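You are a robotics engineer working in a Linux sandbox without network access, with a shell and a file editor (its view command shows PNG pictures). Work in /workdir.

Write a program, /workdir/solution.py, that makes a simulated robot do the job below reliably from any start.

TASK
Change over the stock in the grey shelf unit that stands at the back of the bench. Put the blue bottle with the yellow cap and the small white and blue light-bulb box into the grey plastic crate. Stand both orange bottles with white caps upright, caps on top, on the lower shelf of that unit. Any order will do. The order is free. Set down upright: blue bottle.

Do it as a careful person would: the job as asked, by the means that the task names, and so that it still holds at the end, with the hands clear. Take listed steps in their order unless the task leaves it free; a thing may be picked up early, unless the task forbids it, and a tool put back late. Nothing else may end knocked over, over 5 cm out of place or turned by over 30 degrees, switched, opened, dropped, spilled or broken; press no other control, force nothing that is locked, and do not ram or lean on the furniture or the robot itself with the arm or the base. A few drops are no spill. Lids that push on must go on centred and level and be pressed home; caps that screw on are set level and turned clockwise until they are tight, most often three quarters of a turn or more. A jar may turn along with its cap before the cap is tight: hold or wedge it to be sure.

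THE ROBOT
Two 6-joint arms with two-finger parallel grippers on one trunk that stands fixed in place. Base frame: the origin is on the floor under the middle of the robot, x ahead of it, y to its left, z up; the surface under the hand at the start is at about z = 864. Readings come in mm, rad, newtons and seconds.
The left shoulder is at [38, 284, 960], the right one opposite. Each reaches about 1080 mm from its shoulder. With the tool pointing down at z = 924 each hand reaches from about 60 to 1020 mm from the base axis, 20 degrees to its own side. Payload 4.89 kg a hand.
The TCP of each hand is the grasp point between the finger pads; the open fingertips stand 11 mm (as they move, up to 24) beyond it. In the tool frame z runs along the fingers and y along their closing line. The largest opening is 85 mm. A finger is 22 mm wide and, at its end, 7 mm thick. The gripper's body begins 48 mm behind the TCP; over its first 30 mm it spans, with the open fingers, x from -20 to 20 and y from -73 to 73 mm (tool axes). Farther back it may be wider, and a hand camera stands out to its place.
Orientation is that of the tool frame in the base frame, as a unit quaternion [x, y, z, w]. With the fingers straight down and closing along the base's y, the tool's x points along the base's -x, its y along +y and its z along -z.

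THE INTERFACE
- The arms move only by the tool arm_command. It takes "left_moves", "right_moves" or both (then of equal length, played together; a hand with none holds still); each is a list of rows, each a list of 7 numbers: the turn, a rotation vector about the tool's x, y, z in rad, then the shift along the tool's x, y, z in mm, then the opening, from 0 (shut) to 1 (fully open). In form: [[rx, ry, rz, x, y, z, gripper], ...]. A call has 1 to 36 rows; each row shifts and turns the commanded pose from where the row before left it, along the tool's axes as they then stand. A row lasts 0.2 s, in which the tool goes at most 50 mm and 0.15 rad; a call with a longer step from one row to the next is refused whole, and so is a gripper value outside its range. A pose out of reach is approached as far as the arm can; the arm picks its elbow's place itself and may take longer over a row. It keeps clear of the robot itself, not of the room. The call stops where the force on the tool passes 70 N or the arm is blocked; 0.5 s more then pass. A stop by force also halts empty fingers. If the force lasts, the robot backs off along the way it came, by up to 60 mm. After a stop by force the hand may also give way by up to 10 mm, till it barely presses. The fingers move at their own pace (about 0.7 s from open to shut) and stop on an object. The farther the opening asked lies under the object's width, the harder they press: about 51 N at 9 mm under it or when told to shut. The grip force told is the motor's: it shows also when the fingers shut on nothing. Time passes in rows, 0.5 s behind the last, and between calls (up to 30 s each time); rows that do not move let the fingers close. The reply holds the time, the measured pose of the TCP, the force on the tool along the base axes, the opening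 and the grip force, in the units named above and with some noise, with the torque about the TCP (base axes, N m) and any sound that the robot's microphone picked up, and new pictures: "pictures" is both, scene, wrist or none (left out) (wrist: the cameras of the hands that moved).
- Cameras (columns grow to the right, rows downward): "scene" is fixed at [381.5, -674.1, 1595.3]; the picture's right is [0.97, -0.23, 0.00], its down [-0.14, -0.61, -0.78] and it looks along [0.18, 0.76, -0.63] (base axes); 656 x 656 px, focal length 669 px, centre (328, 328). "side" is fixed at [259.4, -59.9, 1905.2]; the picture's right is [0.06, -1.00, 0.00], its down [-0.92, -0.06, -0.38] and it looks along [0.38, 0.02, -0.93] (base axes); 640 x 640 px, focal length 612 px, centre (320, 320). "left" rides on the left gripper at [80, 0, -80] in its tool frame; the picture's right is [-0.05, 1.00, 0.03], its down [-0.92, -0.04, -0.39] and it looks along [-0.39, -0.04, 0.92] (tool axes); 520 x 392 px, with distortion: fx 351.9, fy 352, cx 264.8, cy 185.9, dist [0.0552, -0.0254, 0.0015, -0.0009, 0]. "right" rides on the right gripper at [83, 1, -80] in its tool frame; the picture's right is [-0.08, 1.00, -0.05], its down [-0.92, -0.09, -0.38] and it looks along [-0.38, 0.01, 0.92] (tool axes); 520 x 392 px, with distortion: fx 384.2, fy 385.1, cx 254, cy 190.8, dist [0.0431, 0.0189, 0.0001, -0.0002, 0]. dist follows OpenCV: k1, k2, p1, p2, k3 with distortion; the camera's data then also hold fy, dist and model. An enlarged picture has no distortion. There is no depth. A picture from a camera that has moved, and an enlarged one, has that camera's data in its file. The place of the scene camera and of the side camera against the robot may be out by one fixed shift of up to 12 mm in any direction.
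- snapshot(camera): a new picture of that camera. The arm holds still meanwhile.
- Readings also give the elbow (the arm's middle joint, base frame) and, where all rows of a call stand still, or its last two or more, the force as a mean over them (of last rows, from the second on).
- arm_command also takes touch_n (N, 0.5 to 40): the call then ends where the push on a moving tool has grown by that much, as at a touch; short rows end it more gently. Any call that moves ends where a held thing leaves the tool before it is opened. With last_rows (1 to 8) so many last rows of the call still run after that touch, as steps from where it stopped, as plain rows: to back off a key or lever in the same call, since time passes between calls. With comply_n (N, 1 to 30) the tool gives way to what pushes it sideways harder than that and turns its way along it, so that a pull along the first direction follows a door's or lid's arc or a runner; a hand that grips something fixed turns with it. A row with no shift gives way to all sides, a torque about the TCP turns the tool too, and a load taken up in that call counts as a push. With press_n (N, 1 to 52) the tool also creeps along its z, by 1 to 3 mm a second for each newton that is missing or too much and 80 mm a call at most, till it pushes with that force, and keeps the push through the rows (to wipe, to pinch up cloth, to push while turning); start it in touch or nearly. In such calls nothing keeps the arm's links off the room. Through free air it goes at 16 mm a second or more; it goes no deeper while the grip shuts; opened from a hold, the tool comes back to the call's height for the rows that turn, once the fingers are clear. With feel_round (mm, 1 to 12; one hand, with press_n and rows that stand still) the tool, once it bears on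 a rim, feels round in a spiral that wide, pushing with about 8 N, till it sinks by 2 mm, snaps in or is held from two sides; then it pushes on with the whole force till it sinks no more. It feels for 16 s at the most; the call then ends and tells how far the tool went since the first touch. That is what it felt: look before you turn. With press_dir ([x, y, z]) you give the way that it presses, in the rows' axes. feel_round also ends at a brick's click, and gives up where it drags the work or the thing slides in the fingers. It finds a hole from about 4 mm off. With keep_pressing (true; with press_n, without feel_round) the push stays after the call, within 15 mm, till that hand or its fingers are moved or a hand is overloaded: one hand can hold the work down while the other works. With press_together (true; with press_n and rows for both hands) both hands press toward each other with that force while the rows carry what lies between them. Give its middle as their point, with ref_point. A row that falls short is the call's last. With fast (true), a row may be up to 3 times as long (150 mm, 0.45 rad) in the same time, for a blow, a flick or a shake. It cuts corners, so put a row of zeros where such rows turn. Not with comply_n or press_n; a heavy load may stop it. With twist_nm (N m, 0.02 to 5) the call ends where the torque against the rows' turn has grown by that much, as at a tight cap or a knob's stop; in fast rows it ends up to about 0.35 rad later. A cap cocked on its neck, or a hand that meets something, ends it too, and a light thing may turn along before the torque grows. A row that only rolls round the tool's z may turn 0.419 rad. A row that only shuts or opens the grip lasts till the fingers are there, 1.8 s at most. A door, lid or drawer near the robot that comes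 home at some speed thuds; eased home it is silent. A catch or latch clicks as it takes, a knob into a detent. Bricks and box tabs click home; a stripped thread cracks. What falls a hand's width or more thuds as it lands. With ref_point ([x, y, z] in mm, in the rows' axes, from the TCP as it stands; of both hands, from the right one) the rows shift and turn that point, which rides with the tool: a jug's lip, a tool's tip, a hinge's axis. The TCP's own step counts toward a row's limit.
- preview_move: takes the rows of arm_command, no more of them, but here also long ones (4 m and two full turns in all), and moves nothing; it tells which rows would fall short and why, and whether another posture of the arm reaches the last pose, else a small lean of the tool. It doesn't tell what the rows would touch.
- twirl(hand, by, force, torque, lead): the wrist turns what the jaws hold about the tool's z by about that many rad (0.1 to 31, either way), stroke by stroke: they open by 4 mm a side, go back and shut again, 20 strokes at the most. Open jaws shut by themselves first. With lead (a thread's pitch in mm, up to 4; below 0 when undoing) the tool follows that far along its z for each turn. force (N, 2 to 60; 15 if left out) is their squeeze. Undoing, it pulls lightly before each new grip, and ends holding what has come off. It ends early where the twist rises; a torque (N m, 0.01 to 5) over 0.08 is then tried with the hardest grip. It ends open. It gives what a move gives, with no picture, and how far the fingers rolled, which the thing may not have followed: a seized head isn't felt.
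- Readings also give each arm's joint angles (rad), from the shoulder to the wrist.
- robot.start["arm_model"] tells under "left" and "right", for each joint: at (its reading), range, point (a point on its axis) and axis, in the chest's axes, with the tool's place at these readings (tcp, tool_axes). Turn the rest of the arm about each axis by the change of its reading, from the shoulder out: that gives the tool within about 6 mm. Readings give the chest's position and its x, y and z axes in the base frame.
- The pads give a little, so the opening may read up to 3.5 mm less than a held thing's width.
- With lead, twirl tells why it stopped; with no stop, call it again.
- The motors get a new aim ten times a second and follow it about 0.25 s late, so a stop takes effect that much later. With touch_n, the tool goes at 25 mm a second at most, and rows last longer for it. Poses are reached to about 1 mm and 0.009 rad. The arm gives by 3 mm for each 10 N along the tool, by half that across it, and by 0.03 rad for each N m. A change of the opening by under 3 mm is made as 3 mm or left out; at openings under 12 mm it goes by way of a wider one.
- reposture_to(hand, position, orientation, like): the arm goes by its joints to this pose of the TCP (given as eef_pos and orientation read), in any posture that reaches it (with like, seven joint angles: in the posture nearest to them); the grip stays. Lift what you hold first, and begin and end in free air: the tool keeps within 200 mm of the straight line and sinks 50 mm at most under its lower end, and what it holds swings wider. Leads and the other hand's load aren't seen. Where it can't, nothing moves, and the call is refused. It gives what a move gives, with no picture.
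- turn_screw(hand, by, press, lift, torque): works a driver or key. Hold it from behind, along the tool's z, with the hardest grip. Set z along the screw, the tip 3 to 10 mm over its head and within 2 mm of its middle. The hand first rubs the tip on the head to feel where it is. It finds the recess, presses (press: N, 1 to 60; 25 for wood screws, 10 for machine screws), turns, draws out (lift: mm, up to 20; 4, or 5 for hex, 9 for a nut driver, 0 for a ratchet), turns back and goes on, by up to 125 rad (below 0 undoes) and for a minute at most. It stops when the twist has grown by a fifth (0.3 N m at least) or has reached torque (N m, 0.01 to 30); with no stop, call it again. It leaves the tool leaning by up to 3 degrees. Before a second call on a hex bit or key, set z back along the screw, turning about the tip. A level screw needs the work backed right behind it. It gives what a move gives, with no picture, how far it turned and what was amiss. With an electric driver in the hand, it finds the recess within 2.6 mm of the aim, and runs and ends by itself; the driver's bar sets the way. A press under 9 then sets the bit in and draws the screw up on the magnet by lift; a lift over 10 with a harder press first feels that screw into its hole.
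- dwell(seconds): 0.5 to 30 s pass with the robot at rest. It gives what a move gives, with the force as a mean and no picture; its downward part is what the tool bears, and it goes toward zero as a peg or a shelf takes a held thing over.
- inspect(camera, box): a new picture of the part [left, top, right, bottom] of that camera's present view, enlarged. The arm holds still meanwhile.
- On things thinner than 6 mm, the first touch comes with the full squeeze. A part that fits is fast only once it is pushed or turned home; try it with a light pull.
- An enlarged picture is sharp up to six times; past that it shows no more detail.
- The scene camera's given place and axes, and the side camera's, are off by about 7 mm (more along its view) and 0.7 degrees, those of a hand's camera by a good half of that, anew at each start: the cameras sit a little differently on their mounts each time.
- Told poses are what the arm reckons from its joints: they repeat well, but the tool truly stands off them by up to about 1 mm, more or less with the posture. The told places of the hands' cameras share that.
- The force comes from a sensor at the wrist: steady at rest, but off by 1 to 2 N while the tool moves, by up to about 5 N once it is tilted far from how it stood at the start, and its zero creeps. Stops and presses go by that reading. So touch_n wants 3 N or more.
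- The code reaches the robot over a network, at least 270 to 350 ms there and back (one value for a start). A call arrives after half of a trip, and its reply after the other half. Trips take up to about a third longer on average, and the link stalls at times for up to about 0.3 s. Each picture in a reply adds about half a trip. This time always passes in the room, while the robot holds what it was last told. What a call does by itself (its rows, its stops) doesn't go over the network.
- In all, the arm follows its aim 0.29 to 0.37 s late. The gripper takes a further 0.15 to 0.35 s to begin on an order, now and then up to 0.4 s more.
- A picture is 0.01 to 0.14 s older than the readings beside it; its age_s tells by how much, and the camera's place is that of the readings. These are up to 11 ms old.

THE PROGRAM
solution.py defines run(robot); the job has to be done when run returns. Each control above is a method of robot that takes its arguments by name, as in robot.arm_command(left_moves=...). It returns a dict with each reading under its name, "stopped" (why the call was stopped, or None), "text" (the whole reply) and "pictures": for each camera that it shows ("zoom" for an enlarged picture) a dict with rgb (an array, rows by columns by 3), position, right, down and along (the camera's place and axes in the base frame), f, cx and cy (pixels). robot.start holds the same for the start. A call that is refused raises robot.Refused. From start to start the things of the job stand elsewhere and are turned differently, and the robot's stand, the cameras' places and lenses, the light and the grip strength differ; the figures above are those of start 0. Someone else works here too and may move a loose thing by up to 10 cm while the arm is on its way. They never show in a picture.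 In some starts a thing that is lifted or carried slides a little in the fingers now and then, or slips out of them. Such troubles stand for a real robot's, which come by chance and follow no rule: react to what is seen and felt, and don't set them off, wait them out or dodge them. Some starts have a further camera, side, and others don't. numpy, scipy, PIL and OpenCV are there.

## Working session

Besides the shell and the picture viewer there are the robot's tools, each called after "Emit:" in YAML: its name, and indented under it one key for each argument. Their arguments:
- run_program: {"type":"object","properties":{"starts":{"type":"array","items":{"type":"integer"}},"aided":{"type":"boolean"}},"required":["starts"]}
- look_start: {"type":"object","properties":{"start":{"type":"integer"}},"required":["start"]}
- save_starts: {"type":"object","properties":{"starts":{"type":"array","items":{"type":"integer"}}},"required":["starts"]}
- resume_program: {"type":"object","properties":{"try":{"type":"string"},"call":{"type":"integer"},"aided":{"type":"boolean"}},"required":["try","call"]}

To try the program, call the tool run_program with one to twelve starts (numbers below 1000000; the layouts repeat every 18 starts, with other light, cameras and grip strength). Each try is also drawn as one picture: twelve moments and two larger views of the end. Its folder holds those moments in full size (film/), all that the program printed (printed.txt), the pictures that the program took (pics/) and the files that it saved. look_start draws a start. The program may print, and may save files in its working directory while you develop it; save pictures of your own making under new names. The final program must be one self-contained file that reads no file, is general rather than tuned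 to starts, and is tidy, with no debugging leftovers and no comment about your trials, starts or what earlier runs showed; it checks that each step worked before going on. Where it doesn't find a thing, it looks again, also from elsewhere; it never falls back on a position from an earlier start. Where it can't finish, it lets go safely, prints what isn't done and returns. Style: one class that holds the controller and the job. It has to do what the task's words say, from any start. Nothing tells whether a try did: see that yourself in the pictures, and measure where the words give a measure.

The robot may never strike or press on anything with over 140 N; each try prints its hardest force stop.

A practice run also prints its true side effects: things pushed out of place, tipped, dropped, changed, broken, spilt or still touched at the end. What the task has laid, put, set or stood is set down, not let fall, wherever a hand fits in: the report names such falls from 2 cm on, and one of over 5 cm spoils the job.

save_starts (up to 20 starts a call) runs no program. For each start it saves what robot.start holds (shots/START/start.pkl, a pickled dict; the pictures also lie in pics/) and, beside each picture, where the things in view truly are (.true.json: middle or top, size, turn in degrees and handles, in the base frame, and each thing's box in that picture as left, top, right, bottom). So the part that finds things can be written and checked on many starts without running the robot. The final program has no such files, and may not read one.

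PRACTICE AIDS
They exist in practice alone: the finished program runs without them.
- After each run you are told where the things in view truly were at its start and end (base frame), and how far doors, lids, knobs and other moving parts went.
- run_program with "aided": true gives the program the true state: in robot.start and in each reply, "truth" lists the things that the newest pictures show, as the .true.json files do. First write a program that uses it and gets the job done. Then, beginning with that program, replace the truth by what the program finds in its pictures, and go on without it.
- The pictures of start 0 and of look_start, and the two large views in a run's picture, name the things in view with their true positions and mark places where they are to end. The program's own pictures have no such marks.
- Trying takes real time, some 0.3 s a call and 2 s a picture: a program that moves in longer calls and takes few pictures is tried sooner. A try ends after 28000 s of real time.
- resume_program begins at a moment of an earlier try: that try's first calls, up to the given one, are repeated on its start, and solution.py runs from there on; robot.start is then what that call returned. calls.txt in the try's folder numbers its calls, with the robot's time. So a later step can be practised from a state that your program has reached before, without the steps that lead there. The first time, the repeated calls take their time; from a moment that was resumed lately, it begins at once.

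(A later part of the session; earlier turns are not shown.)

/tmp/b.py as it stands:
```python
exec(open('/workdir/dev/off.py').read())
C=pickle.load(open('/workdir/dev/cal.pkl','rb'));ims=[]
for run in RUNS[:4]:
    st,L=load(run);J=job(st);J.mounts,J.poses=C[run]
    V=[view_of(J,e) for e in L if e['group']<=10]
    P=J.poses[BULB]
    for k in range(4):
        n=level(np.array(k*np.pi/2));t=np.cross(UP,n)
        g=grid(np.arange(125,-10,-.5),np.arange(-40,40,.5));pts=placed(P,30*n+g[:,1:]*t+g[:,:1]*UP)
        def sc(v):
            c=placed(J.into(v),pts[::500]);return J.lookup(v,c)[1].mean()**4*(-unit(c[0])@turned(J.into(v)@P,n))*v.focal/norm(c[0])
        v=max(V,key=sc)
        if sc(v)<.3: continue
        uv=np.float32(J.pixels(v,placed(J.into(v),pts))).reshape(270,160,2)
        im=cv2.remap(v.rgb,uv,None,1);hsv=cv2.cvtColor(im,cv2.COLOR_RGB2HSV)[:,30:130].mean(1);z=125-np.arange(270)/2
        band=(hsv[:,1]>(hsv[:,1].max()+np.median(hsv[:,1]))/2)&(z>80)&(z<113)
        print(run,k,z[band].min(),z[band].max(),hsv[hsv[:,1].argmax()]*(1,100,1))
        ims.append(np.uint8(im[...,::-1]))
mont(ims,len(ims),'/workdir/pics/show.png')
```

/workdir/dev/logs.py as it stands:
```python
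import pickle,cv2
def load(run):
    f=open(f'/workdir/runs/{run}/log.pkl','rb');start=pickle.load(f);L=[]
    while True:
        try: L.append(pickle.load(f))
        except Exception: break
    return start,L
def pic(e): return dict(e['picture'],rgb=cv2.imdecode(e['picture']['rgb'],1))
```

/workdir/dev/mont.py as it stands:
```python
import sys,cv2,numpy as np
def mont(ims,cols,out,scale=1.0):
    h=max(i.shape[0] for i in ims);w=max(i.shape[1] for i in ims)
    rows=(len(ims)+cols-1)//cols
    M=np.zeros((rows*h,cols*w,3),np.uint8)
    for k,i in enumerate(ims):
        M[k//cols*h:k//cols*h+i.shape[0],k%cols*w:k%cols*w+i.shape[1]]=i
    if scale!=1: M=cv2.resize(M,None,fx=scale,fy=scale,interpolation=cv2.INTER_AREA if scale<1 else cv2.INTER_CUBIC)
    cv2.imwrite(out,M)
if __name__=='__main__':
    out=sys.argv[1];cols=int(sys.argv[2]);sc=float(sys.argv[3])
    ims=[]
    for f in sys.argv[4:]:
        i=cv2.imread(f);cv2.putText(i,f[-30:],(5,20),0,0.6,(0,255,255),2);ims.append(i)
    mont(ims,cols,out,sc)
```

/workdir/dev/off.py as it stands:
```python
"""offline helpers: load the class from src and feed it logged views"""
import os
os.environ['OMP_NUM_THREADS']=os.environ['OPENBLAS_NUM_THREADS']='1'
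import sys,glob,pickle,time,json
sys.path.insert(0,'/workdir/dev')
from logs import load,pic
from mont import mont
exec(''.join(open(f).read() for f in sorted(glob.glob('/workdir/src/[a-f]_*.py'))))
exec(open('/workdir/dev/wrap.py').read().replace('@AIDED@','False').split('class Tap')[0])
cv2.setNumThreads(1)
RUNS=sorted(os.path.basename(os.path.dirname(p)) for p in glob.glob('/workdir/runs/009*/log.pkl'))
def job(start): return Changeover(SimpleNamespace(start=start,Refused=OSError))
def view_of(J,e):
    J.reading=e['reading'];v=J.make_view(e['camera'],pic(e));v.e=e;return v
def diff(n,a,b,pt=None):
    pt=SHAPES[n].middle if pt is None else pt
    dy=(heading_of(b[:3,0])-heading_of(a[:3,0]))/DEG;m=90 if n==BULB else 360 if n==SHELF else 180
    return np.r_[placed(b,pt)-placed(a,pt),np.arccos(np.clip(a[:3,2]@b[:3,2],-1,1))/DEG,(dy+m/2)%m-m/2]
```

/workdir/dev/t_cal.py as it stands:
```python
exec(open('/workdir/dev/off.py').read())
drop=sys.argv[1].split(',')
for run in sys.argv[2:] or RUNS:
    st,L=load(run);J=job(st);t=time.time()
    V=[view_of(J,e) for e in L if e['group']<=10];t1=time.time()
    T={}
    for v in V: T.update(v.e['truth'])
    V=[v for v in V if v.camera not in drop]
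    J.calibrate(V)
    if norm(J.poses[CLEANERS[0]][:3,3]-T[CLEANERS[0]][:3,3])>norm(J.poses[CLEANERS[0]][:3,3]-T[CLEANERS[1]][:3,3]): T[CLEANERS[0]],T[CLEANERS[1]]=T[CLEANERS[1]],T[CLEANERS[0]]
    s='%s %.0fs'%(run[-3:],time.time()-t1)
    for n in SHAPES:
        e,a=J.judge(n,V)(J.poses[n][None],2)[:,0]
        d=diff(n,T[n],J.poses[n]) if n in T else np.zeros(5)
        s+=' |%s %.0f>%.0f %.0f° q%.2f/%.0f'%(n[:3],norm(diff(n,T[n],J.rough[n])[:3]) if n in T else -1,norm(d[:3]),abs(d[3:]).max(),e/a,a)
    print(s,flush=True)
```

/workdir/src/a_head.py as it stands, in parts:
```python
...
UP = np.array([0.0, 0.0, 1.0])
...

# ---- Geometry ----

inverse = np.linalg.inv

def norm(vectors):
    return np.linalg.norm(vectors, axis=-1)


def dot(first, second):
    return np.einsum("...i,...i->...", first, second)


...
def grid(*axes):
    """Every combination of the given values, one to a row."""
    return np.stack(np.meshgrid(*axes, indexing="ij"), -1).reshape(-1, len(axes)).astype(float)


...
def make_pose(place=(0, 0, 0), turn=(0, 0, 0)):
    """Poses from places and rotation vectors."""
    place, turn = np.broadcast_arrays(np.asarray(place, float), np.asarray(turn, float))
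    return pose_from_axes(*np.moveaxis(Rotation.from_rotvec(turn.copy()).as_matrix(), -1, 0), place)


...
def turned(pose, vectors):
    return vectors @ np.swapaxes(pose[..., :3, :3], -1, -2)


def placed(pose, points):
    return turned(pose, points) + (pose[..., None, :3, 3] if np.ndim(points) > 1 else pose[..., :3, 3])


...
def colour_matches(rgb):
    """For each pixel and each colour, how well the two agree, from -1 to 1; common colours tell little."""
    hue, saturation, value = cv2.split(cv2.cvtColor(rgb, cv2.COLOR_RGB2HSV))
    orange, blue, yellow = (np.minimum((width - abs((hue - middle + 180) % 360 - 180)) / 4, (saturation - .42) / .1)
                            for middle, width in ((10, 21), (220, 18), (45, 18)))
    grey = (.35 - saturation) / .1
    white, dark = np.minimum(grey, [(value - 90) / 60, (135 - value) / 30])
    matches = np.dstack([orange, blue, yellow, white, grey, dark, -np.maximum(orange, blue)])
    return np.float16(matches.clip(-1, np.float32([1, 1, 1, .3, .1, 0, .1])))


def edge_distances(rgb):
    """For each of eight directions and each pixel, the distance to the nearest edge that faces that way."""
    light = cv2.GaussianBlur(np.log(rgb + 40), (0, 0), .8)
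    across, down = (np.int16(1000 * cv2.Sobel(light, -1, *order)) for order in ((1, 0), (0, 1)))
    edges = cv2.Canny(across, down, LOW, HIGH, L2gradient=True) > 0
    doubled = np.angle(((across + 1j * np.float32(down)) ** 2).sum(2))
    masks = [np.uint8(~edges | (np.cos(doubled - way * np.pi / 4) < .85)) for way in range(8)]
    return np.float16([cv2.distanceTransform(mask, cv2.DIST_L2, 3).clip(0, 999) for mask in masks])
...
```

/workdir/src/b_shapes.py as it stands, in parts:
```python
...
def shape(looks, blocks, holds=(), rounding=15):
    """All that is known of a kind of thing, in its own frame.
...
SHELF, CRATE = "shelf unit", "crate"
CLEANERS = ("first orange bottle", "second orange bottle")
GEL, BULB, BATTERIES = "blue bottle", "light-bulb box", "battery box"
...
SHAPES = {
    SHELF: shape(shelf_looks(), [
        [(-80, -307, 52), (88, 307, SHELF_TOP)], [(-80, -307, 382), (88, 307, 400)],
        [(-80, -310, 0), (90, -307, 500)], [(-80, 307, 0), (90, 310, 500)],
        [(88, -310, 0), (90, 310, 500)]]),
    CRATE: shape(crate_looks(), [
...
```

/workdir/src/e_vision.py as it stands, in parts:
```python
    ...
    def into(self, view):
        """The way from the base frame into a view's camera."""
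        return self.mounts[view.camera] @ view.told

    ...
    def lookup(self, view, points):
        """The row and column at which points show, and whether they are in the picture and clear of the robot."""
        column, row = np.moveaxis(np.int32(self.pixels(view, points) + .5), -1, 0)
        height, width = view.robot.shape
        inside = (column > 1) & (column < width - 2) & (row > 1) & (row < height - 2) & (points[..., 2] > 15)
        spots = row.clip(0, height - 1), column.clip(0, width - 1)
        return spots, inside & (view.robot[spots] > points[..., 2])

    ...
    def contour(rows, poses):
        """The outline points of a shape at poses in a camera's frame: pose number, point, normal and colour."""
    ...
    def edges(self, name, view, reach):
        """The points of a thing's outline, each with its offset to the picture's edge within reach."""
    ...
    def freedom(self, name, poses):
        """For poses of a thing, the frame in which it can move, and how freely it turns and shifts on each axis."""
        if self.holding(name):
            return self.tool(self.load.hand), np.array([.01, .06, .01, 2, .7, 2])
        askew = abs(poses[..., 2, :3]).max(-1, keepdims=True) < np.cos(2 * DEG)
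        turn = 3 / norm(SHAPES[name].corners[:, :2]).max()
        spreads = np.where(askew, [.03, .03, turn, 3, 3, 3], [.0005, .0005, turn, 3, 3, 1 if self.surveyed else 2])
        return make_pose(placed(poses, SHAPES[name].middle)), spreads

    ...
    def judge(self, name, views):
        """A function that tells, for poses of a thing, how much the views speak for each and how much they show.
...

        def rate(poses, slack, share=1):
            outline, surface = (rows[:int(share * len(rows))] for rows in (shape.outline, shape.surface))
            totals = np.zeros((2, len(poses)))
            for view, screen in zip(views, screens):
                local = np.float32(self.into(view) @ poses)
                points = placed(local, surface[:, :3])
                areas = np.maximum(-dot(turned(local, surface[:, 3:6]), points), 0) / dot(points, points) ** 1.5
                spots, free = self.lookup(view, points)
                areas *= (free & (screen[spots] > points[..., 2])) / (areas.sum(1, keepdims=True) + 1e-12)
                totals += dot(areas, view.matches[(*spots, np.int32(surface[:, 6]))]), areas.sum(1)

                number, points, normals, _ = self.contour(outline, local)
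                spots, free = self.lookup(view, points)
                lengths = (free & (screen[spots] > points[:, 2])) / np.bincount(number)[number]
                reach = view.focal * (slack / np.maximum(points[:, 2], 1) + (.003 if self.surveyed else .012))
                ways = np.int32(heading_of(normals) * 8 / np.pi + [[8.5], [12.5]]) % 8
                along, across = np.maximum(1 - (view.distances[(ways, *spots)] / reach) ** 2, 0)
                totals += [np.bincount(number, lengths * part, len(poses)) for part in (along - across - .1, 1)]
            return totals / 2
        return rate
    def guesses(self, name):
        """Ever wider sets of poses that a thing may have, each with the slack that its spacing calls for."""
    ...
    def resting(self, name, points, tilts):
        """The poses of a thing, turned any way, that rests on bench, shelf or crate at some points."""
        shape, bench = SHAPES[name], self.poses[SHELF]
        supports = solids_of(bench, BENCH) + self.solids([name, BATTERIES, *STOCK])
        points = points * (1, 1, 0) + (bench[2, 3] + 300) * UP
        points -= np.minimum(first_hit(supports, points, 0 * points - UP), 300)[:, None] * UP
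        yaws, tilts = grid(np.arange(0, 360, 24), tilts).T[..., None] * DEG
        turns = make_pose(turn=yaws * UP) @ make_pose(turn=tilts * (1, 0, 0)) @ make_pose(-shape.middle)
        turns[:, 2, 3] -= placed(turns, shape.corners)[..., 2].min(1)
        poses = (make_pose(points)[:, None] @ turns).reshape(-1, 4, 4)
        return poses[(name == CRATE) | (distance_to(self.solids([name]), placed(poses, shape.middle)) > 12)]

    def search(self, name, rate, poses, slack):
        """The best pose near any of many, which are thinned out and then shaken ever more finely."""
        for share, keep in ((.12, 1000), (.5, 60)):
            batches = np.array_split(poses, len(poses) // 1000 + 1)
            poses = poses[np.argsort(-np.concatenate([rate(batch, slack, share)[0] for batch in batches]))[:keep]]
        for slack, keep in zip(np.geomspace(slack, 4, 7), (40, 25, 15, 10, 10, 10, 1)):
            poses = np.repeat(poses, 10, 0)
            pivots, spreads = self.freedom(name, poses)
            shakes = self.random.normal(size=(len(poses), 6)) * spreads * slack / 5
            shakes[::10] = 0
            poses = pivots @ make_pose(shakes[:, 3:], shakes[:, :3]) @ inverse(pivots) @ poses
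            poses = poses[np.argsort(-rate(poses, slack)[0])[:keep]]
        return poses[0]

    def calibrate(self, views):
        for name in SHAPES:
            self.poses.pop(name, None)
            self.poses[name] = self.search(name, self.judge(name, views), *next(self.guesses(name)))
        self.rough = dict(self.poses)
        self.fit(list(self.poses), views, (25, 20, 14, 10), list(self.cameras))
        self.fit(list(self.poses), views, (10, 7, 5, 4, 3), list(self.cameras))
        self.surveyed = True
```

View /workdir/pics/show.png

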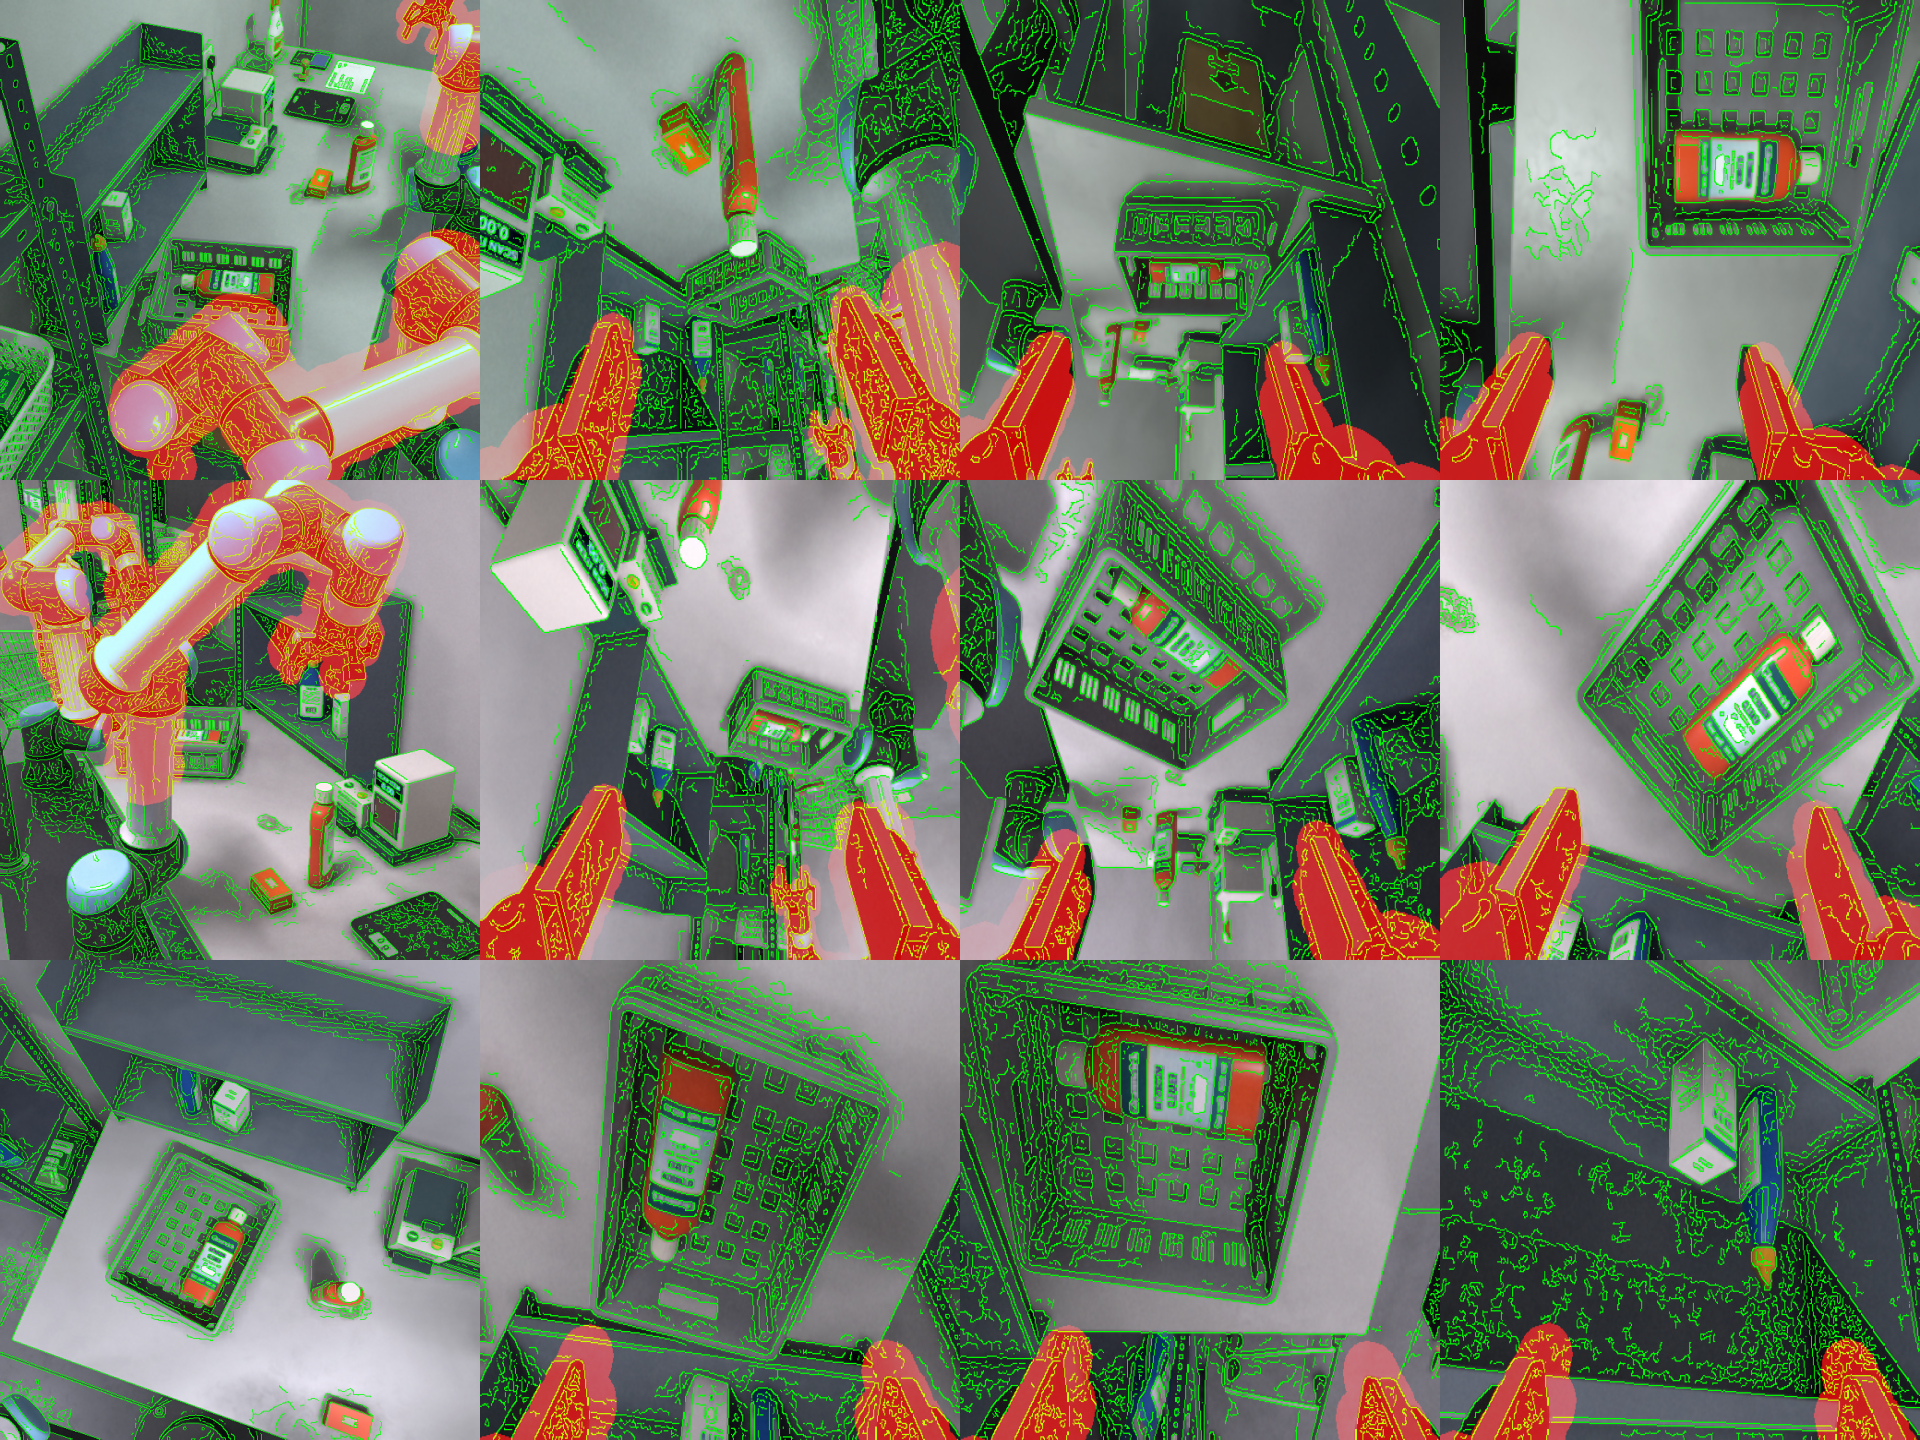

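```bash
cd /workdir && sed -i 's/z\[band\].min(),z\[band\].max()/z[band].min(initial=999),z[band].max(initial=0)/; s#pics/show.png#pics/box.png#' /tmp/b.py && python3 /tmp/b.py
```

```text
009_start100 0 999.0 0.0 [217.4  15.7  57. ]
009_start100 3 100.0 111.5 [205.4  75.9 148.8]
009_start101 1 100.0 103.5 [219.5  14.2  89.2]
009_start101 2 999.0 0.0 [215.1  18.5  91.1]
009_start102 0 999.0 0.0 [214.5  17.7  79.5]
009_start102 1 999.0 0.0 [ 12.4  71.1 203.9]
009_start103 1 100.0 102.5 [191.6  14.1  86.1]
009_start103 2 999.0 0.0 [194.   17.4  88.1]
```

View /workdir/pics/box.png

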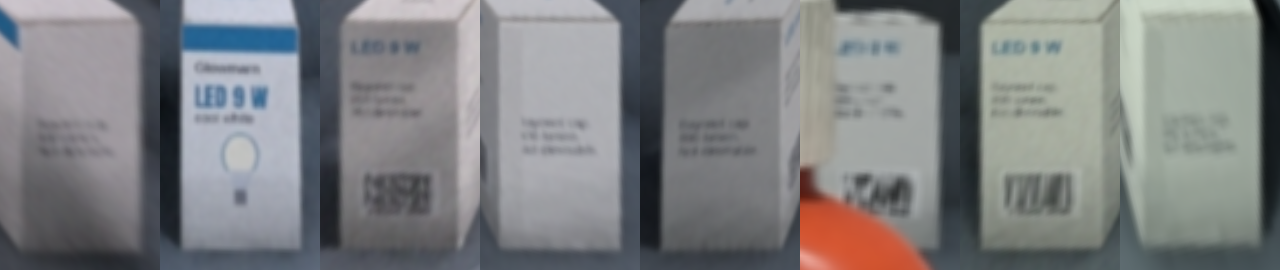

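```bash
cd /workdir && python3 - <<'EOF'
p='/workdir/src/a_head.py';s=open(p).read()
a=s.index('    grey = (.35');b=s.index('def edge_distances')
s=s[:a]+'''    grey = (.4 - saturation) / .1
    white, dark = np.minimum(grey, [np.log(value / 30 + 1), (135 - value) / 30])
    matches = np.dstack([orange, blue, yellow, white, grey, dark, -np.maximum(orange, blue)])
    return np.float16(matches.clip(-1, np.float32([1, 1, 1, 3, 0, 0, 0])))


'''+s[b:]
open(p,'w').write(s)
p='/workdir/src/e_vision.py';s=open(p).read()
s=s.replace('''        def rate(poses, slack, share=1):
            outline, surface = (rows[:int(share * len(rows))] for rows in (shape.outline, shape.surface))
''','''        def rate(poses, slack, detail=1000):
            surface = shape.surface[:detail]
''').replace('number, points, normals, _ = self.contour(outline, local)','number, points, normals, colours = self.contour(shape.outline[:2 * detail], local)')
s=s.replace('''                reach = view.focal * (slack / np.maximum(points[:, 2], 1) + (.003 if self.surveyed else .012))
''','''                leeway = slack + abs(points[:, 2]) * (.003 if self.surveyed else .012)
                beyond = self.lookup(view, points + leeway[:, None] * np.pad(normals, ((0, 0), (0, 1))))[0]
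''').replace('''                along, across = np.maximum(1 - (view.distances[(ways, *spots)] / reach) ** 2, 0)
                totals += [np.bincount(number, lengths * part, len(poses)) for part in (along - across - .1, 1)]
''','''                misses = view.distances[(ways, *spots)] * points[:, 2] / view.focal / leeway
                along, across = np.maximum(1 - misses ** 2, 0)
                scores = along - across - .1 - np.maximum(view.matches[(*beyond, colours)], 0)
                totals += [np.bincount(number, lengths * part, len(poses)) for part in (scores, 1)]
''').replace('for share, keep in ((.12, 1000), (.5, 60)):','for detail, keep in ((24, 4000), (70, 500), (300, 60)):').replace('rate(batch, slack, share)','rate(batch, slack, detail)')
open(p,'w').write(s)
EOF
python3 dev/t_cal.py none > /tmp/a.txt & python3 dev/t_cal.py side > /tmp/b.txt; wait; cat /tmp/a.txt /tmp/b.txt
```

```text
100 34s |she 7>1 0° q0.27/7 |cra 5>2 0° q0.73/5 |fir 4>1 2° q0.47/9 |sec 4>1 0° q0.48/9 |blu 7>1 0° q0.56/7 |lig 13>1 0° q0.55/9 |bat 4>3 0° q0.73/5
101 34s |she 12>2 0° q0.25/6 |cra 5>1 0° q0.70/5 |fir 2>1 0° q0.49/9 |sec 4>1 0° q0.42/8 |blu 4>1 1° q0.49/8 |lig 14>1 1° q0.66/10 |bat 8>3 1° q0.85/5
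102 33s |she 6>2 0° q0.27/7 |cra 4>2 0° q0.66/5 |fir 4>2 0° q0.43/9 |sec 37>47 179° q0.11/5 |blu 10>3 0° q0.45/7 |lig 11>3 1° q0.79/10 |bat 10>3 0° q0.80/6
103 33s |she 11>2 0° q0.22/6 |cra 3>1 1° q0.70/5 |fir 5>1 0° q0.45/8 |sec 3>0 1° q0.48/9 |blu 4>1 0° q0.54/9 |lig 9>1 1° q0.76/8 |bat 10>4 1° q0.79/7
104 34s |she 10>2 0° q0.30/6 |cra 4>1 0° q0.67/5 |fir 6>0 0° q0.39/8 |sec 4>2 0° q0.38/7 |blu 5>1 2° q0.53/8 |lig 10>1 1° q0.57/8 |bat 3>2 1° q0.80/8
106 34s |she 14>2 0° q0.24/6 |cra 8>2 0° q0.67/4 |fir 4>2 0° q0.44/8 |sec 2>1 1° q0.40/7 |blu 1>2 1° q0.50/8 |lig 9>2 1° q0.66/6 |bat -1>0 0° q0.77/6
109 35s |she 9>3 0° q0.22/6 |cra 10>1 0° q0.65/4 |fir 6>0 0° q0.40/9 |sec 4>1 0° q0.42/6 |blu 6>1 0° q0.59/7 |lig 12>1 1° q0.73/8 |bat 8>3 0° q0.77/9
110 36s |she 7>2 0° q0.27/6 |cra 3>2 0° q0.70/5 |fir 7>1 2° q0.44/8 |sec 7>2 0° q0.48/10 |blu 19>2 1° q0.44/6 |lig 6>1 0° q0.56/9 |bat 3>2 0° q0.79/9
111 35s |she 8>2 1° q0.24/7 |cra 7>2 0° q0.66/5 |fir 5>1 1° q0.45/8 |sec 6>1 1° q0.47/7 |blu 2>1 2° q0.49/8 |lig 15>1 0° q0.55/7 |bat -1>0 0° q0.77/9
113 34s |she 19>2 0° q0.29/6 |cra 2>1 0° q0.74/5 |fir 5>1 0° q0.54/7 |sec 4>4 2° q0.44/6 |blu 5>2 1° q0.53/5 |lig 373>372 3° q0.41/8 |bat 3>2 1° q0.73/7
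114 34s |she 6>0 0° q0.25/7 |cra 4>1 0° q0.72/5 |fir 6>1 1° q0.44/10 |sec 5>0 0° q0.44/9 |blu 6>1 0° q0.46/6 |lig 11>1 0° q0.65/9 |bat 4>1 0° q0.75/6
116 34s |she 9>3 1° q0.28/7 |cra 6>2 0° q0.70/4 |fir 5>1 1° q0.43/9 |sec 6>1 0° q0.45/6 |blu 3>2 1° q0.52/7 |lig 17>1 1° q0.84/8 |bat 3>3 0° q0.83/5
100 29s |she 8>1 0° q0.27/5 |cra 3>2 0° q0.70/4 |fir 4>1 0° q0.49/7 |sec 8>1 0° q0.47/7 |blu 7>2 1° q0.55/6 |lig 8>1 1° q0.51/7 |bat 5>3 0° q0.76/4
101 29s |she 14>2 0° q0.23/5 |cra 5>1 0° q0.67/4 |fir 2>1 0° q0.49/7 |sec 3>1 0° q0.42/6 |blu 4>0 1° q0.49/7 |lig 14>1 1° q0.64/8 |bat 15>3 0° q0.83/3
102 28s |she 7>2 0° q0.25/6 |cra 4>2 0° q0.64/4 |fir 5>2 0° q0.42/7 |sec 4>3 0° q0.43/5 |blu 7>3 3° q0.46/6 |lig 14>3 1° q0.79/8 |bat 10>3 0° q0.82/4
103 28s |she 23>2 0° q0.20/4 |cra 3>1 0° q0.67/4 |fir 3>1 0° q0.43/6 |sec 4>0 1° q0.47/7 |blu 4>1 0° q0.54/7 |lig 13>1 0° q0.73/6 |bat 10>3 1° q0.75/5
104 28s |she 10>2 0° q0.30/4 |cra 4>1 0° q0.66/4 |fir 6>1 1° q0.41/7 |sec 43>47 178° q0.08/6 |blu 6>1 1° q0.57/6 |lig 3>1 1° q0.57/6 |bat 6>1 1° q0.81/7
106 28s |she 9>2 0° q0.22/4 |cra 6>2 0° q0.67/3 |fir 5>2 0° q0.51/5 |sec 9>1 1° q0.42/6 |blu 2>2 1° q0.49/6 |lig 473>477 16° q0.76/5 |bat -1>0 0° q0.77/5
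109 28s |she 9>3 0° q0.23/4 |cra 10>1 0° q0.67/3 |fir 6>0 0° q0.40/8 |sec 4>0 0° q0.43/6 |blu 8>2 0° q0.59/5 |lig 12>1 1° q0.74/6 |bat 6>3 0° q0.78/7
110 30s |she 7>2 0° q0.25/5 |cra 3>2 0° q0.67/4 |fir 7>1 1° q0.46/6 |sec 9>3 0° q0.46/8 |blu 15>2 2° q0.45/6 |lig 5>1 1° q0.52/7 |bat 4>2 0° q0.78/7
111 30s |she 13>2 0° q0.23/5 |cra 7>1 0° q0.63/4 |fir 8>1 1° q0.44/6 |sec 5>1 0° q0.46/7 |blu 4>1 2° q0.51/6 |lig 14>1 0° q0.57/6 |bat -1>0 0° q0.78/7
113 29s |she 22>2 0° q0.30/4 |cra 1>1 0° q0.73/4 |fir 11>3 2° q0.47/4 |sec 4>1 0° q0.46/7 |blu 5>2 1° q0.51/4 |lig 173>173 90° q0.47/5 |bat 10>1 1° q0.72/5
114 29s |she 20>1 0° q0.23/5 |cra 2>2 0° q0.69/4 |fir 9>1 1° q0.43/8 |sec 7>0 0° q0.42/7 |blu 9>2 1° q0.46/5 |lig 11>1 1° q0.61/7 |bat 5>1 0° q0.71/4
116 29s |she 15>2 0° q0.28/5 |cra 4>2 0° q0.70/3 |fir 5>1 1° q0.43/7 |sec 6>1 0° q0.45/6 |blu 2>2 1° q0.54/5 |lig 14>1 1° q0.83/6 |bat 3>3 0° q0.84/5
```

```bash
cd /workdir && python3 - <<'EOF'
p='/workdir/src/a_head.py';s=open(p).read()
s=s.replace('[np.log(value / 30 + 1), (135 - value) / 30]','[(value - 80) / 40, (135 - value) / 30]').replace('[1, 1, 1, 3, 0, 0, 0]','[1, 1, 1, 0, 0, 0, 0]')
open(p,'w').write(s)
p='/workdir/src/e_vision.py';s=open(p).read()
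s=s.replace('''                totals += dot(areas, view.matches[(*spots, np.int32(surface[:, 6]))]), areas.sum(1)
''','''                matches = np.maximum(view.matches[(*spots, np.int32(surface[:, 6]))], np.float32(-4 / slack))
                totals += dot(areas, matches), areas.sum(1)
''')
s=s.replace('''                beyond = self.lookup(view, points + leeway[:, None] * np.pad(normals, ((0, 0), (0, 1))))[0]
''','')
s=s.replace('''                scores = along - across - .1 - np.maximum(view.matches[(*beyond, colours)], 0)
''','''                scores = along - across - .1
                if name == BULB:  # it has no telling colour, but is brighter than what is round it
                    out = leeway[:, None] * np.pad(normals, ((0, 0), (0, 1)))
                    inner, outer = (view.rgb[self.lookup(view, points + way)[0]].min(1) + 20 for way in (-out, out))
                    scores += np.tanh(2 * np.log(inner / outer)) * .7
''').replace('number, points, normals, colours = self.contour(shape.outline[:2','number, points, normals, _ = self.contour(shape.outline[:2')
open(p,'w').write(s)
EOF
sed -i "s/s+=' |%s %.0f>%.0f %.0f° q%.2f\/%.0f'%(n\[:3\]/s+=' |%s%s %.0f>%.0f %.0f° %.2f\/%.0f'%('!!!'*int(norm(d[:3])>5),n[:1]/" dev/t_cal.py
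python3 dev/t_cal.py none > /tmp/a.txt & python3 dev/t_cal.py side > /tmp/b.txt; wait; grep -c '!!!' /tmp/a.txt;  grep '!!!' /tmp/a.txt; cat /tmp/b.txt
```

```text
2
104 34s |s 7>3 1° 0.30/6 |c 3>1 0° 0.67/5 |f 3>1 1° 0.39/8 |!!!s 434>451 102° 0.03/6 |b 6>1 1° 0.55/8 |l 4>1 1° 0.58/8 |b 11>1 1° 0.78/4
106 34s |s 7>2 0° 0.23/6 |c 9>2 0° 0.67/4 |f 2>2 2° 0.41/7 |s 6>2 0° 0.44/8 |b 4>2 1° 0.52/8 |!!!l 303>320 90° 0.09/10 |b -1>0 0° 0.78/6
100 28s |s 8>1 0° 0.27/5 |c 6>2 0° 0.70/4 |f 6>1 0° 0.49/7 |s 4>1 0° 0.48/7 |b 8>2 1° 0.57/6 |l 11>1 1° 0.62/7 |b 5>2 0° 0.76/4
101 28s |s 11>2 0° 0.25/4 |c 4>1 0° 0.67/4 |f 4>1 0° 0.49/7 |s 2>1 0° 0.43/6 |b 6>0 0° 0.54/7 |l 7>0 1° 0.63/8 |b 7>3 0° 0.83/3
102 28s |s 6>3 0° 0.25/6 |c 5>2 0° 0.62/4 |f 5>2 0° 0.44/7 |s 6>3 0° 0.45/5 |b 8>3 3° 0.50/6 |l 7>3 1° 0.72/8 |b 9>3 0° 0.82/4
103 29s |s 6>3 0° 0.20/4 |c 4>1 0° 0.67/4 |f 4>1 0° 0.43/6 |s 7>0 1° 0.48/7 |b 4>1 0° 0.55/7 |l 3>1 0° 0.67/6 |b 8>3 1° 0.75/5
104 29s |s 9>2 0° 0.30/4 |c 4>1 0° 0.66/4 |f 3>1 0° 0.40/7 |s 4>2 0° 0.40/6 |b 7>2 1° 0.58/6 |l 2>1 1° 0.57/6 |b 6>1 1° 0.81/7
106 30s |s 9>2 0° 0.22/4 |c 6>3 0° 0.67/3 |f 7>2 0° 0.44/6 |s 9>2 1° 0.42/6 |b 2>2 0° 0.50/6 |!!!l 297>303 90° 0.07/9 |b -1>0 0° 0.78/5
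109 29s |s 9>3 0° 0.24/4 |c 9>1 0° 0.68/3 |f 7>1 0° 0.41/8 |s 6>1 0° 0.45/6 |b 10>2 0° 0.59/5 |l 7>2 1° 0.66/6 |b 7>3 0° 0.77/7
110 30s |s 6>2 0° 0.25/5 |c 1>1 0° 0.67/4 |f 6>1 1° 0.47/6 |s 11>3 0° 0.47/8 |b 20>1 0° 0.49/5 |l 12>1 0° 0.56/7 |b 4>2 0° 0.79/7
111 30s |s 12>3 0° 0.21/5 |c 9>1 0° 0.63/4 |f 6>1 1° 0.45/6 |s 4>1 0° 0.48/7 |b 2>1 2° 0.54/6 |l 7>1 0° 0.59/6 |b -1>0 0° 0.78/7
113 29s |!!!s 21>18 0° 0.21/4 |c 2>1 0° 0.72/4 |f 7>1 0° 0.46/7 |s 8>4 1° 0.47/4 |b 3>2 0° 0.58/4 |l 5>2 0° 0.63/6 |b 6>2 1° 0.72/5
114 28s |s 5>1 1° 0.22/5 |c 2>1 0° 0.69/4 |f 10>1 1° 0.43/8 |s 5>1 0° 0.45/7 |b 10>2 1° 0.49/5 |l 3>1 1° 0.62/7 |b 5>1 0° 0.71/4
116 28s |s 2>3 1° 0.27/5 |c 3>2 0° 0.71/3 |f 5>1 1° 0.43/7 |s 7>1 0° 0.46/6 |b 3>2 1° 0.54/5 |l 3>1 1° 0.68/6 |b 5>3 0° 0.84/5
```

```bash
cd /workdir && cat > /tmp/r.py <<'EOF'
exec(open('/workdir/dev/off.py').read())
C=pickle.load(open('/workdir/dev/cal.pkl','rb'))
for run in RUNS[int(sys.argv[1])::2]:
    st,L=load(run);J=job(st);T=C[run][1]
    V=[view_of(J,e) for e in L if e['group']<=10 and e['camera']!='side'];s=run
    for n in (CLEANERS[1],BULB):
        J.poses={k:p for k,p in T.items() if k!=n};rate=J.judge(n,V);G,slack=next(J.guesses(n))
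        ax=np.array([0*UP,2*SHAPES[n].middle]);err=norm(placed(G,ax)-placed(T[n],ax)).max(1);near=err<38
        s+=' | %s %d near %d (%.0f):'%(n[:3],len(G),near.sum(),err.min())
        for detail,keep in ((24,6000),(70,2000),(300,0)):
            r=np.concatenate([rate(b,slack,detail)[0] for b in np.array_split(G,len(G)//1000+1)]);o=np.argsort(-r)
            s+=' rank %d (%.2f top %.2f)'%(near[o].argmax(),r[near].max(initial=-9),r.max());G,near=G[o[:keep]],near[o[:keep]]
    print(s)
EOF
python3 /tmp/r.py 0 > /tmp/a.txt & python3 /tmp/r.py 1; wait; cat /tmp/a.txt
```

```text
009_start101 | sec 34710 near 5 (16): rank 0 (2.48 top 2.48) rank 0 (1.75 top 1.75) rank 0 (1.17 top 1.17) | lig 34110 near 105 (5): rank 0 (3.24 top 3.24) rank 0 (3.01 top 3.01) rank 0 (3.00 top 3.00)
009_start103 | sec 34695 near 4 (16): rank 8 (1.71 top 2.93) rank 3 (0.85 top 1.08) rank 0 (0.85 top 0.85) | lig 34125 near 120 (8): rank 0 (2.51 top 2.51) rank 0 (2.35 top 2.35) rank 0 (2.35 top 2.35)
009_start106 | sec 35130 near 6 (15): rank 0 (1.78 top 1.78) rank 0 (1.18 top 1.18) rank 0 (0.81 top 0.81) | lig 34545 near 60 (17): rank 23 (1.73 top 2.53) rank 34 (1.58 top 2.27) rank 34 (1.58 top 2.27)
009_start110 | sec 34845 near 7 (3): rank 0 (2.67 top 2.67) rank 0 (1.51 top 1.51) rank 0 (1.38 top 1.38) | lig 34260 near 120 (6): rank 0 (2.51 top 2.51) rank 0 (2.41 top 2.41) rank 0 (2.37 top 2.37)
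009_start113 | sec 34920 near 6 (12): rank 0 (2.06 top 2.06) rank 1 (1.34 top 1.49) rank 0 (1.02 top 1.02) | lig 34320 near 120 (7): rank 0 (2.72 top 2.72) rank 0 (2.67 top 2.67) rank 0 (2.65 top 2.65)
009_start116 | sec 34980 near 6 (18): rank 31 (1.18 top 2.47) rank 1 (0.85 top 0.99) rank 1 (0.58 top 0.62) | lig 34290 near 90 (8): rank 0 (2.63 top 2.63) rank 0 (2.44 top 2.44) rank 0 (2.44 top 2.44)
009_start100 | sec 34905 near 4 (18): rank 0 (2.18 top 2.18) rank 0 (1.39 top 1.39) rank 0 (1.01 top 1.01) | lig 34320 near 105 (7): rank 0 (2.36 top 2.36) rank 0 (2.21 top 2.21) rank 0 (2.19 top 2.19)
009_start102 | sec 34980 near 2 (25): rank 105 (0.90 top 2.07) rank 35 (0.38 top 1.11) rank 59 (0.17 top 0.61) | lig 34395 near 105 (8): rank 0 (3.65 top 3.65) rank 0 (3.55 top 3.55) rank 0 (3.55 top 3.55)
009_start104 | sec 34815 near 4 (20): rank 21 (1.17 top 1.62) rank 1 (0.70 top 0.99) rank 4 (0.45 top 0.50) | lig 34005 near 105 (9): rank 0 (1.93 top 1.93) rank 0 (1.92 top 1.92) rank 0 (1.90 top 1.90)
009_start109 | sec 34965 near 7 (11): rank 16 (1.39 top 2.32) rank 3 (0.76 top 1.18) rank 5 (0.60 top 0.73) | lig 34380 near 120 (10): rank 0 (1.93 top 1.93) rank 0 (1.88 top 1.88) rank 0 (1.87 top 1.87)
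009_start111 | sec 35070 near 4 (23): rank 13 (1.43 top 2.29) rank 9 (0.77 top 1.42) rank 2 (0.71 top 0.98) | lig 34455 near 90 (14): rank 0 (2.20 top 2.20) rank 0 (2.03 top 2.03) rank 0 (2.03 top 2.03)
009_start114 | sec 34875 near 5 (26): rank 0 (2.87 top 2.87) rank 0 (1.05 top 1.05) rank 0 (0.76 top 0.76) | lig 34230 near 120 (10): rank 0 (2.59 top 2.59) rank 0 (2.43 top 2.43) rank 0 (2.42 top 2.42)
```

```bash
cd /workdir && python3 - <<'EOF'
p='/workdir/src/e_vision.py';s=open(p).read()
a=s.index('        for detail, keep in');b=s.index('    def calibrate')
s=s[:a]+'''        for detail, tries, keep, fineness in SEARCH_ROUNDS:
            poses = np.repeat(poses, tries, 0)
            pivots, spreads = self.freedom(name, poses)
            shakes = self.random.normal(size=(len(poses), 6)) * spreads * slack * fineness / 6
            shakes[::tries] = 0
            poses = pivots @ make_pose(shakes[:, 3:], shakes[:, :3]) @ inverse(pivots) @ poses
            scores = np.concatenate([rate(batch, slack * fineness, detail)[0]
                                     for batch in np.array_split(poses, len(poses) // 1000 + 1)]).reshape(-1, tries)
            best = np.argsort(-scores.max(1))[:keep]
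            poses = poses[best * tries + scores.argmax(1)[best]]
        return poses[0]

'''+s[b:]
s=s.replace('''        turn = 3 / norm(SHAPES[name].corners[:, :2]).max()
''','''        turn = 4 / norm(SHAPES[name].corners - SHAPES[name].middle).max()
''')
s=s.replace('grid(np.arange(0, 360, 24), tilts)','grid(np.arange(19) * 360 / 19, tilts)')
open(p,'w').write(s)
p='/workdir/src/a_head.py';s=open(p).read()
s=s.replace('''

# ---- Geometry''','''# Rounds of a search: points rated on the shape, tries made of each pose, poses kept, share of the slack.
SEARCH_ROUNDS = ((24, 1, 3000, 1), (70, 1, 500, 1), (70, 8, 150, 1), (150, 8, 50, .8), (300, 12, 15, .6),
                 (1000, 16, 5, .45), (1000, 40, 3, .33), (1000, 60, 1, .25))


# ---- Geometry''',1)
open(p,'w').write(s)
EOF
python3 dev/t_cal.py none > /tmp/a.txt & python3 dev/t_cal.py side > /tmp/b.txt; wait; cat /tmp/a.txt /tmp/b.txt | grep '!!!' ; tail -1 /tmp/b.txt
cat > /tmp/l.py <<'EOF'
exec(open('/workdir/dev/off.py').read())
import collections
C=pickle.load(open('/workdir/dev/cal.pkl','rb'))
# per line of the shelf: how often an edge is found, and the best 3D offset
rows=collections.defaultdict(list)
for run in RUNS:
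    st,L=load(run);J=job(st);J.mounts,P=C[run]
    V=[view_of(J,e) for e in L if e['group']<=10];T={}
    for v in V: T.update(v.e['truth'])
    J.poses=dict(P);J.poses[SHELF]=make_pose(np.mean([P[n][:3,3]-T[n][:3,3] for n in (GEL,BULB)],0))@T[SHELF]
    for v in V:
        e=J.edges(SHELF,v,5)
        if e is None: continue
        back=inverse(J.into(v)@J.poses[SHELF]);q=placed(back,e.points)
        pull=turned(back,np.c_[e.normals,-dot(e.normals,e.points[:,:2])/e.points[:,2]]);mm=e.offsets*e.points[:,2]/v.focal
        for a,b,c,w in zip(q,pull,mm,e.weights):
            a=a.round(1)
            k=(round(a[0]),'y',round(a[2])) if abs(a[1])<308 else ('x',round(a[1]),500) if a[2]==500 else (round(a[0]),round(a[1]),'z')
            rows[k].append([*b,c,w])
for k,R in sorted(rows.items(),key=str):
    R=np.array(R);w=R[:,4];t=w
    for _ in range(10):
        x=np.linalg.solve(R[:,:3].T*t@R[:,:3]+np.eye(3),R[:,:3].T@(t*R[:,3]));r=R[:,3]-R[:,:3]@x;t=w/(1+(r/1.5)**2)**2
    print(k,len(R),'w %.2f'%w.mean(),x,'sd %.1f'%np.sqrt(np.average(r**2,weights=w)))
EOF
python3 /tmp/l.py
```

```text
106 39s |s 9>1 0° 0.23/6 |c 9>2 0° 0.68/4 |f 1>2 0° 0.44/8 |s 4>1 1° 0.41/7 |b 3>2 2° 0.51/8 |!!!l 303>321 90° 0.10/10 |b -1>0 0° 0.78/6
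102 33s |s 5>3 0° 0.25/6 |c 5>2 0° 0.63/4 |f 3>2 1° 0.42/5 |!!!s 358>359 90° 0.42/5 |b 9>4 2° 0.50/6 |l 7>3 1° 0.72/8 |b 10>3 0° 0.81/4
106 33s |s 10>2 0° 0.22/4 |c 7>3 0° 0.67/3 |f 4>2 0° 0.44/6 |s 9>2 0° 0.41/6 |b 2>2 1° 0.48/6 |!!!l 299>310 90° 0.09/9 |b -1>0 0° 0.79/5
116 33s |s 4>2 0° 0.28/5 |c 4>2 0° 0.70/3 |f 7>1 0° 0.43/7 |s 7>2 0° 0.46/6 |b 5>2 1° 0.56/5 |l 4>1 1° 0.67/6 |b 6>3 0° 0.84/5
('x', -308, 500) 166 w 0.83 [-0.   0.5 -1.4] sd 0.8
('x', 308, 500) 111 w 0.63 [-0.   0.4 -0.7] sd 1.0
(-80, 'y', 382) 1780 w 0.76 [ 0.5 -0.  -1.5] sd 1.0
(-80, 'y', 400) 1690 w 0.60 [-0.7  0.  -0.4] sd 1.3
(-80, 'y', 52) 2710 w 0.70 [ 0.8 -0.  -1.8] sd 1.1
(-80, 'y', 70) 2783 w 0.52 [ 1.  -0.  -3.3] sd 1.7
(-80, -308, 'z') 1541 w 0.73 [0.4 0.1 0. ] sd 1.4
(-80, 308, 'z') 1308 w 0.61 [-0.1  0.1 -0. ] sd 1.4
(88, 'y', 400) 838 w 0.35 [-1.9 -0.  -0.1] sd 1.3
(88, 'y', 500) 616 w 0.59 [ 0.6 -0.  -0.5] sd 1.3
(88, 'y', 70) 1298 w 0.38 [ 0.6 -0.  -2.2] sd 1.8
(89, -308, 'z') 618 w 0.37 [ 2.3  0.  -0. ] sd 2.6
(89, 308, 'z') 627 w 0.31 [1.5 0.6 0. ] sd 2.2
```

```bash
cd /workdir && cat > /tmp/r.py <<'EOF'
exec(open('/workdir/dev/off.py').read())
C=pickle.load(open('/workdir/dev/cal.pkl','rb'))
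run='009_start106';n=BULB
st,L=load(run);J=job(st);T=C[run][1]
TT={}
for e in L[:14]: TT.update(e['truth'])
for k in TT: print(k,(inverse(TT[SHELF])@TT[k])[:3,3],(inverse(T[SHELF])@T[k])[:3,3])
V=[view_of(J,e) for e in L if e['group']<=10 and e['camera']!='side'];s=run
J.poses={k:p for k,p in T.items() if k!=n}
for dy in (0,-6,6,12):
    J.poses[SHELF]=T[SHELF]@make_pose((0,dy,0))
    rate=J.judge(n,V);G,slack=next(J.guesses(n))
    print([rate(T[n][None],sl).ravel() for sl in (18,12,6,3)],diff(n,T[n],J.search(n,rate,G,slack)))
    o=np.argsort(norm(G[:,:3,3]-T[n][:3,3]))[:80:20];print((inverse(T[SHELF])@G[o])[:,:3,3],rate(G[o],18))
EOF
python3 /tmp/r.py
```

```text
second orange bottle [-286.    49.4   35. ] [-286.8   50.8   36.6]
shelf unit [0. 0. 0.] [0. 0. 0.]
light-bulb box [  37.9 -137.2   70.5] [  37.6 -136.8   71.4]
blue bottle [ 4.   0.8 70. ] [ 3.4  0.6 71.9]
first orange bottle [-350.8 -618.5    0. ] [-352.2 -618.6    2.5]
crate [-409.    67.5    0. ] [-409.7   67.8    2.1]
[array([1.6, 4.7]), array([1.8, 4.7]), array([2. , 4.7]), array([2. , 4.7])] [-175.5  224.5  -99.7   90.     1.2]
[[  50. -125.   70.]
 [  25. -125.   70.]
 [  50. -150.   70.]
 [  25. -150.   70.]] [[1.1 1.1 1.1 1.5]
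 [4.4 5.3 4.2 5.1]]
[array([1.6, 4.9]), array([1.9, 4.9]), array([2. , 4.9]), array([2. , 4.9])] [-172.7  217.8 -100.8   89.8    2.1]
[[  50. -131.   70.]
 [  25. -131.   70.]
 [  50. -156.   70.]
 [  25. -156.   70.]] [[1.2 1.4 1.  1.3]
 [4.4 5.4 4.3 5. ]]
[array([1.6, 4.6]), array([1.8, 4.6]), array([2. , 4.6]), array([2. , 4.6])] [-174.2  223.7 -100.9   89.9    2.2]
[[  50. -144.   70.]
 [  25. -144.   70.]
 [  50. -119.   70.]
 [  25. -119.   70.]] [[1.2 1.6 0.6 0.7]
 [4.1 5.  4.3 5.3]]
[array([1.6, 4.5]), array([1.8, 4.5]), array([1.9, 4.5]), array([1.9, 4.5])] [-174.   224.5 -100.5   89.9    1.7]
[[  50. -138.   70.]
 [  25. -138.   70.]
 [  50. -113.   70.]
 [  25. -113.   70.]] [[1.2 1.6 0.2 0.6]
 [4.  5.  4.2 5.1]]
```

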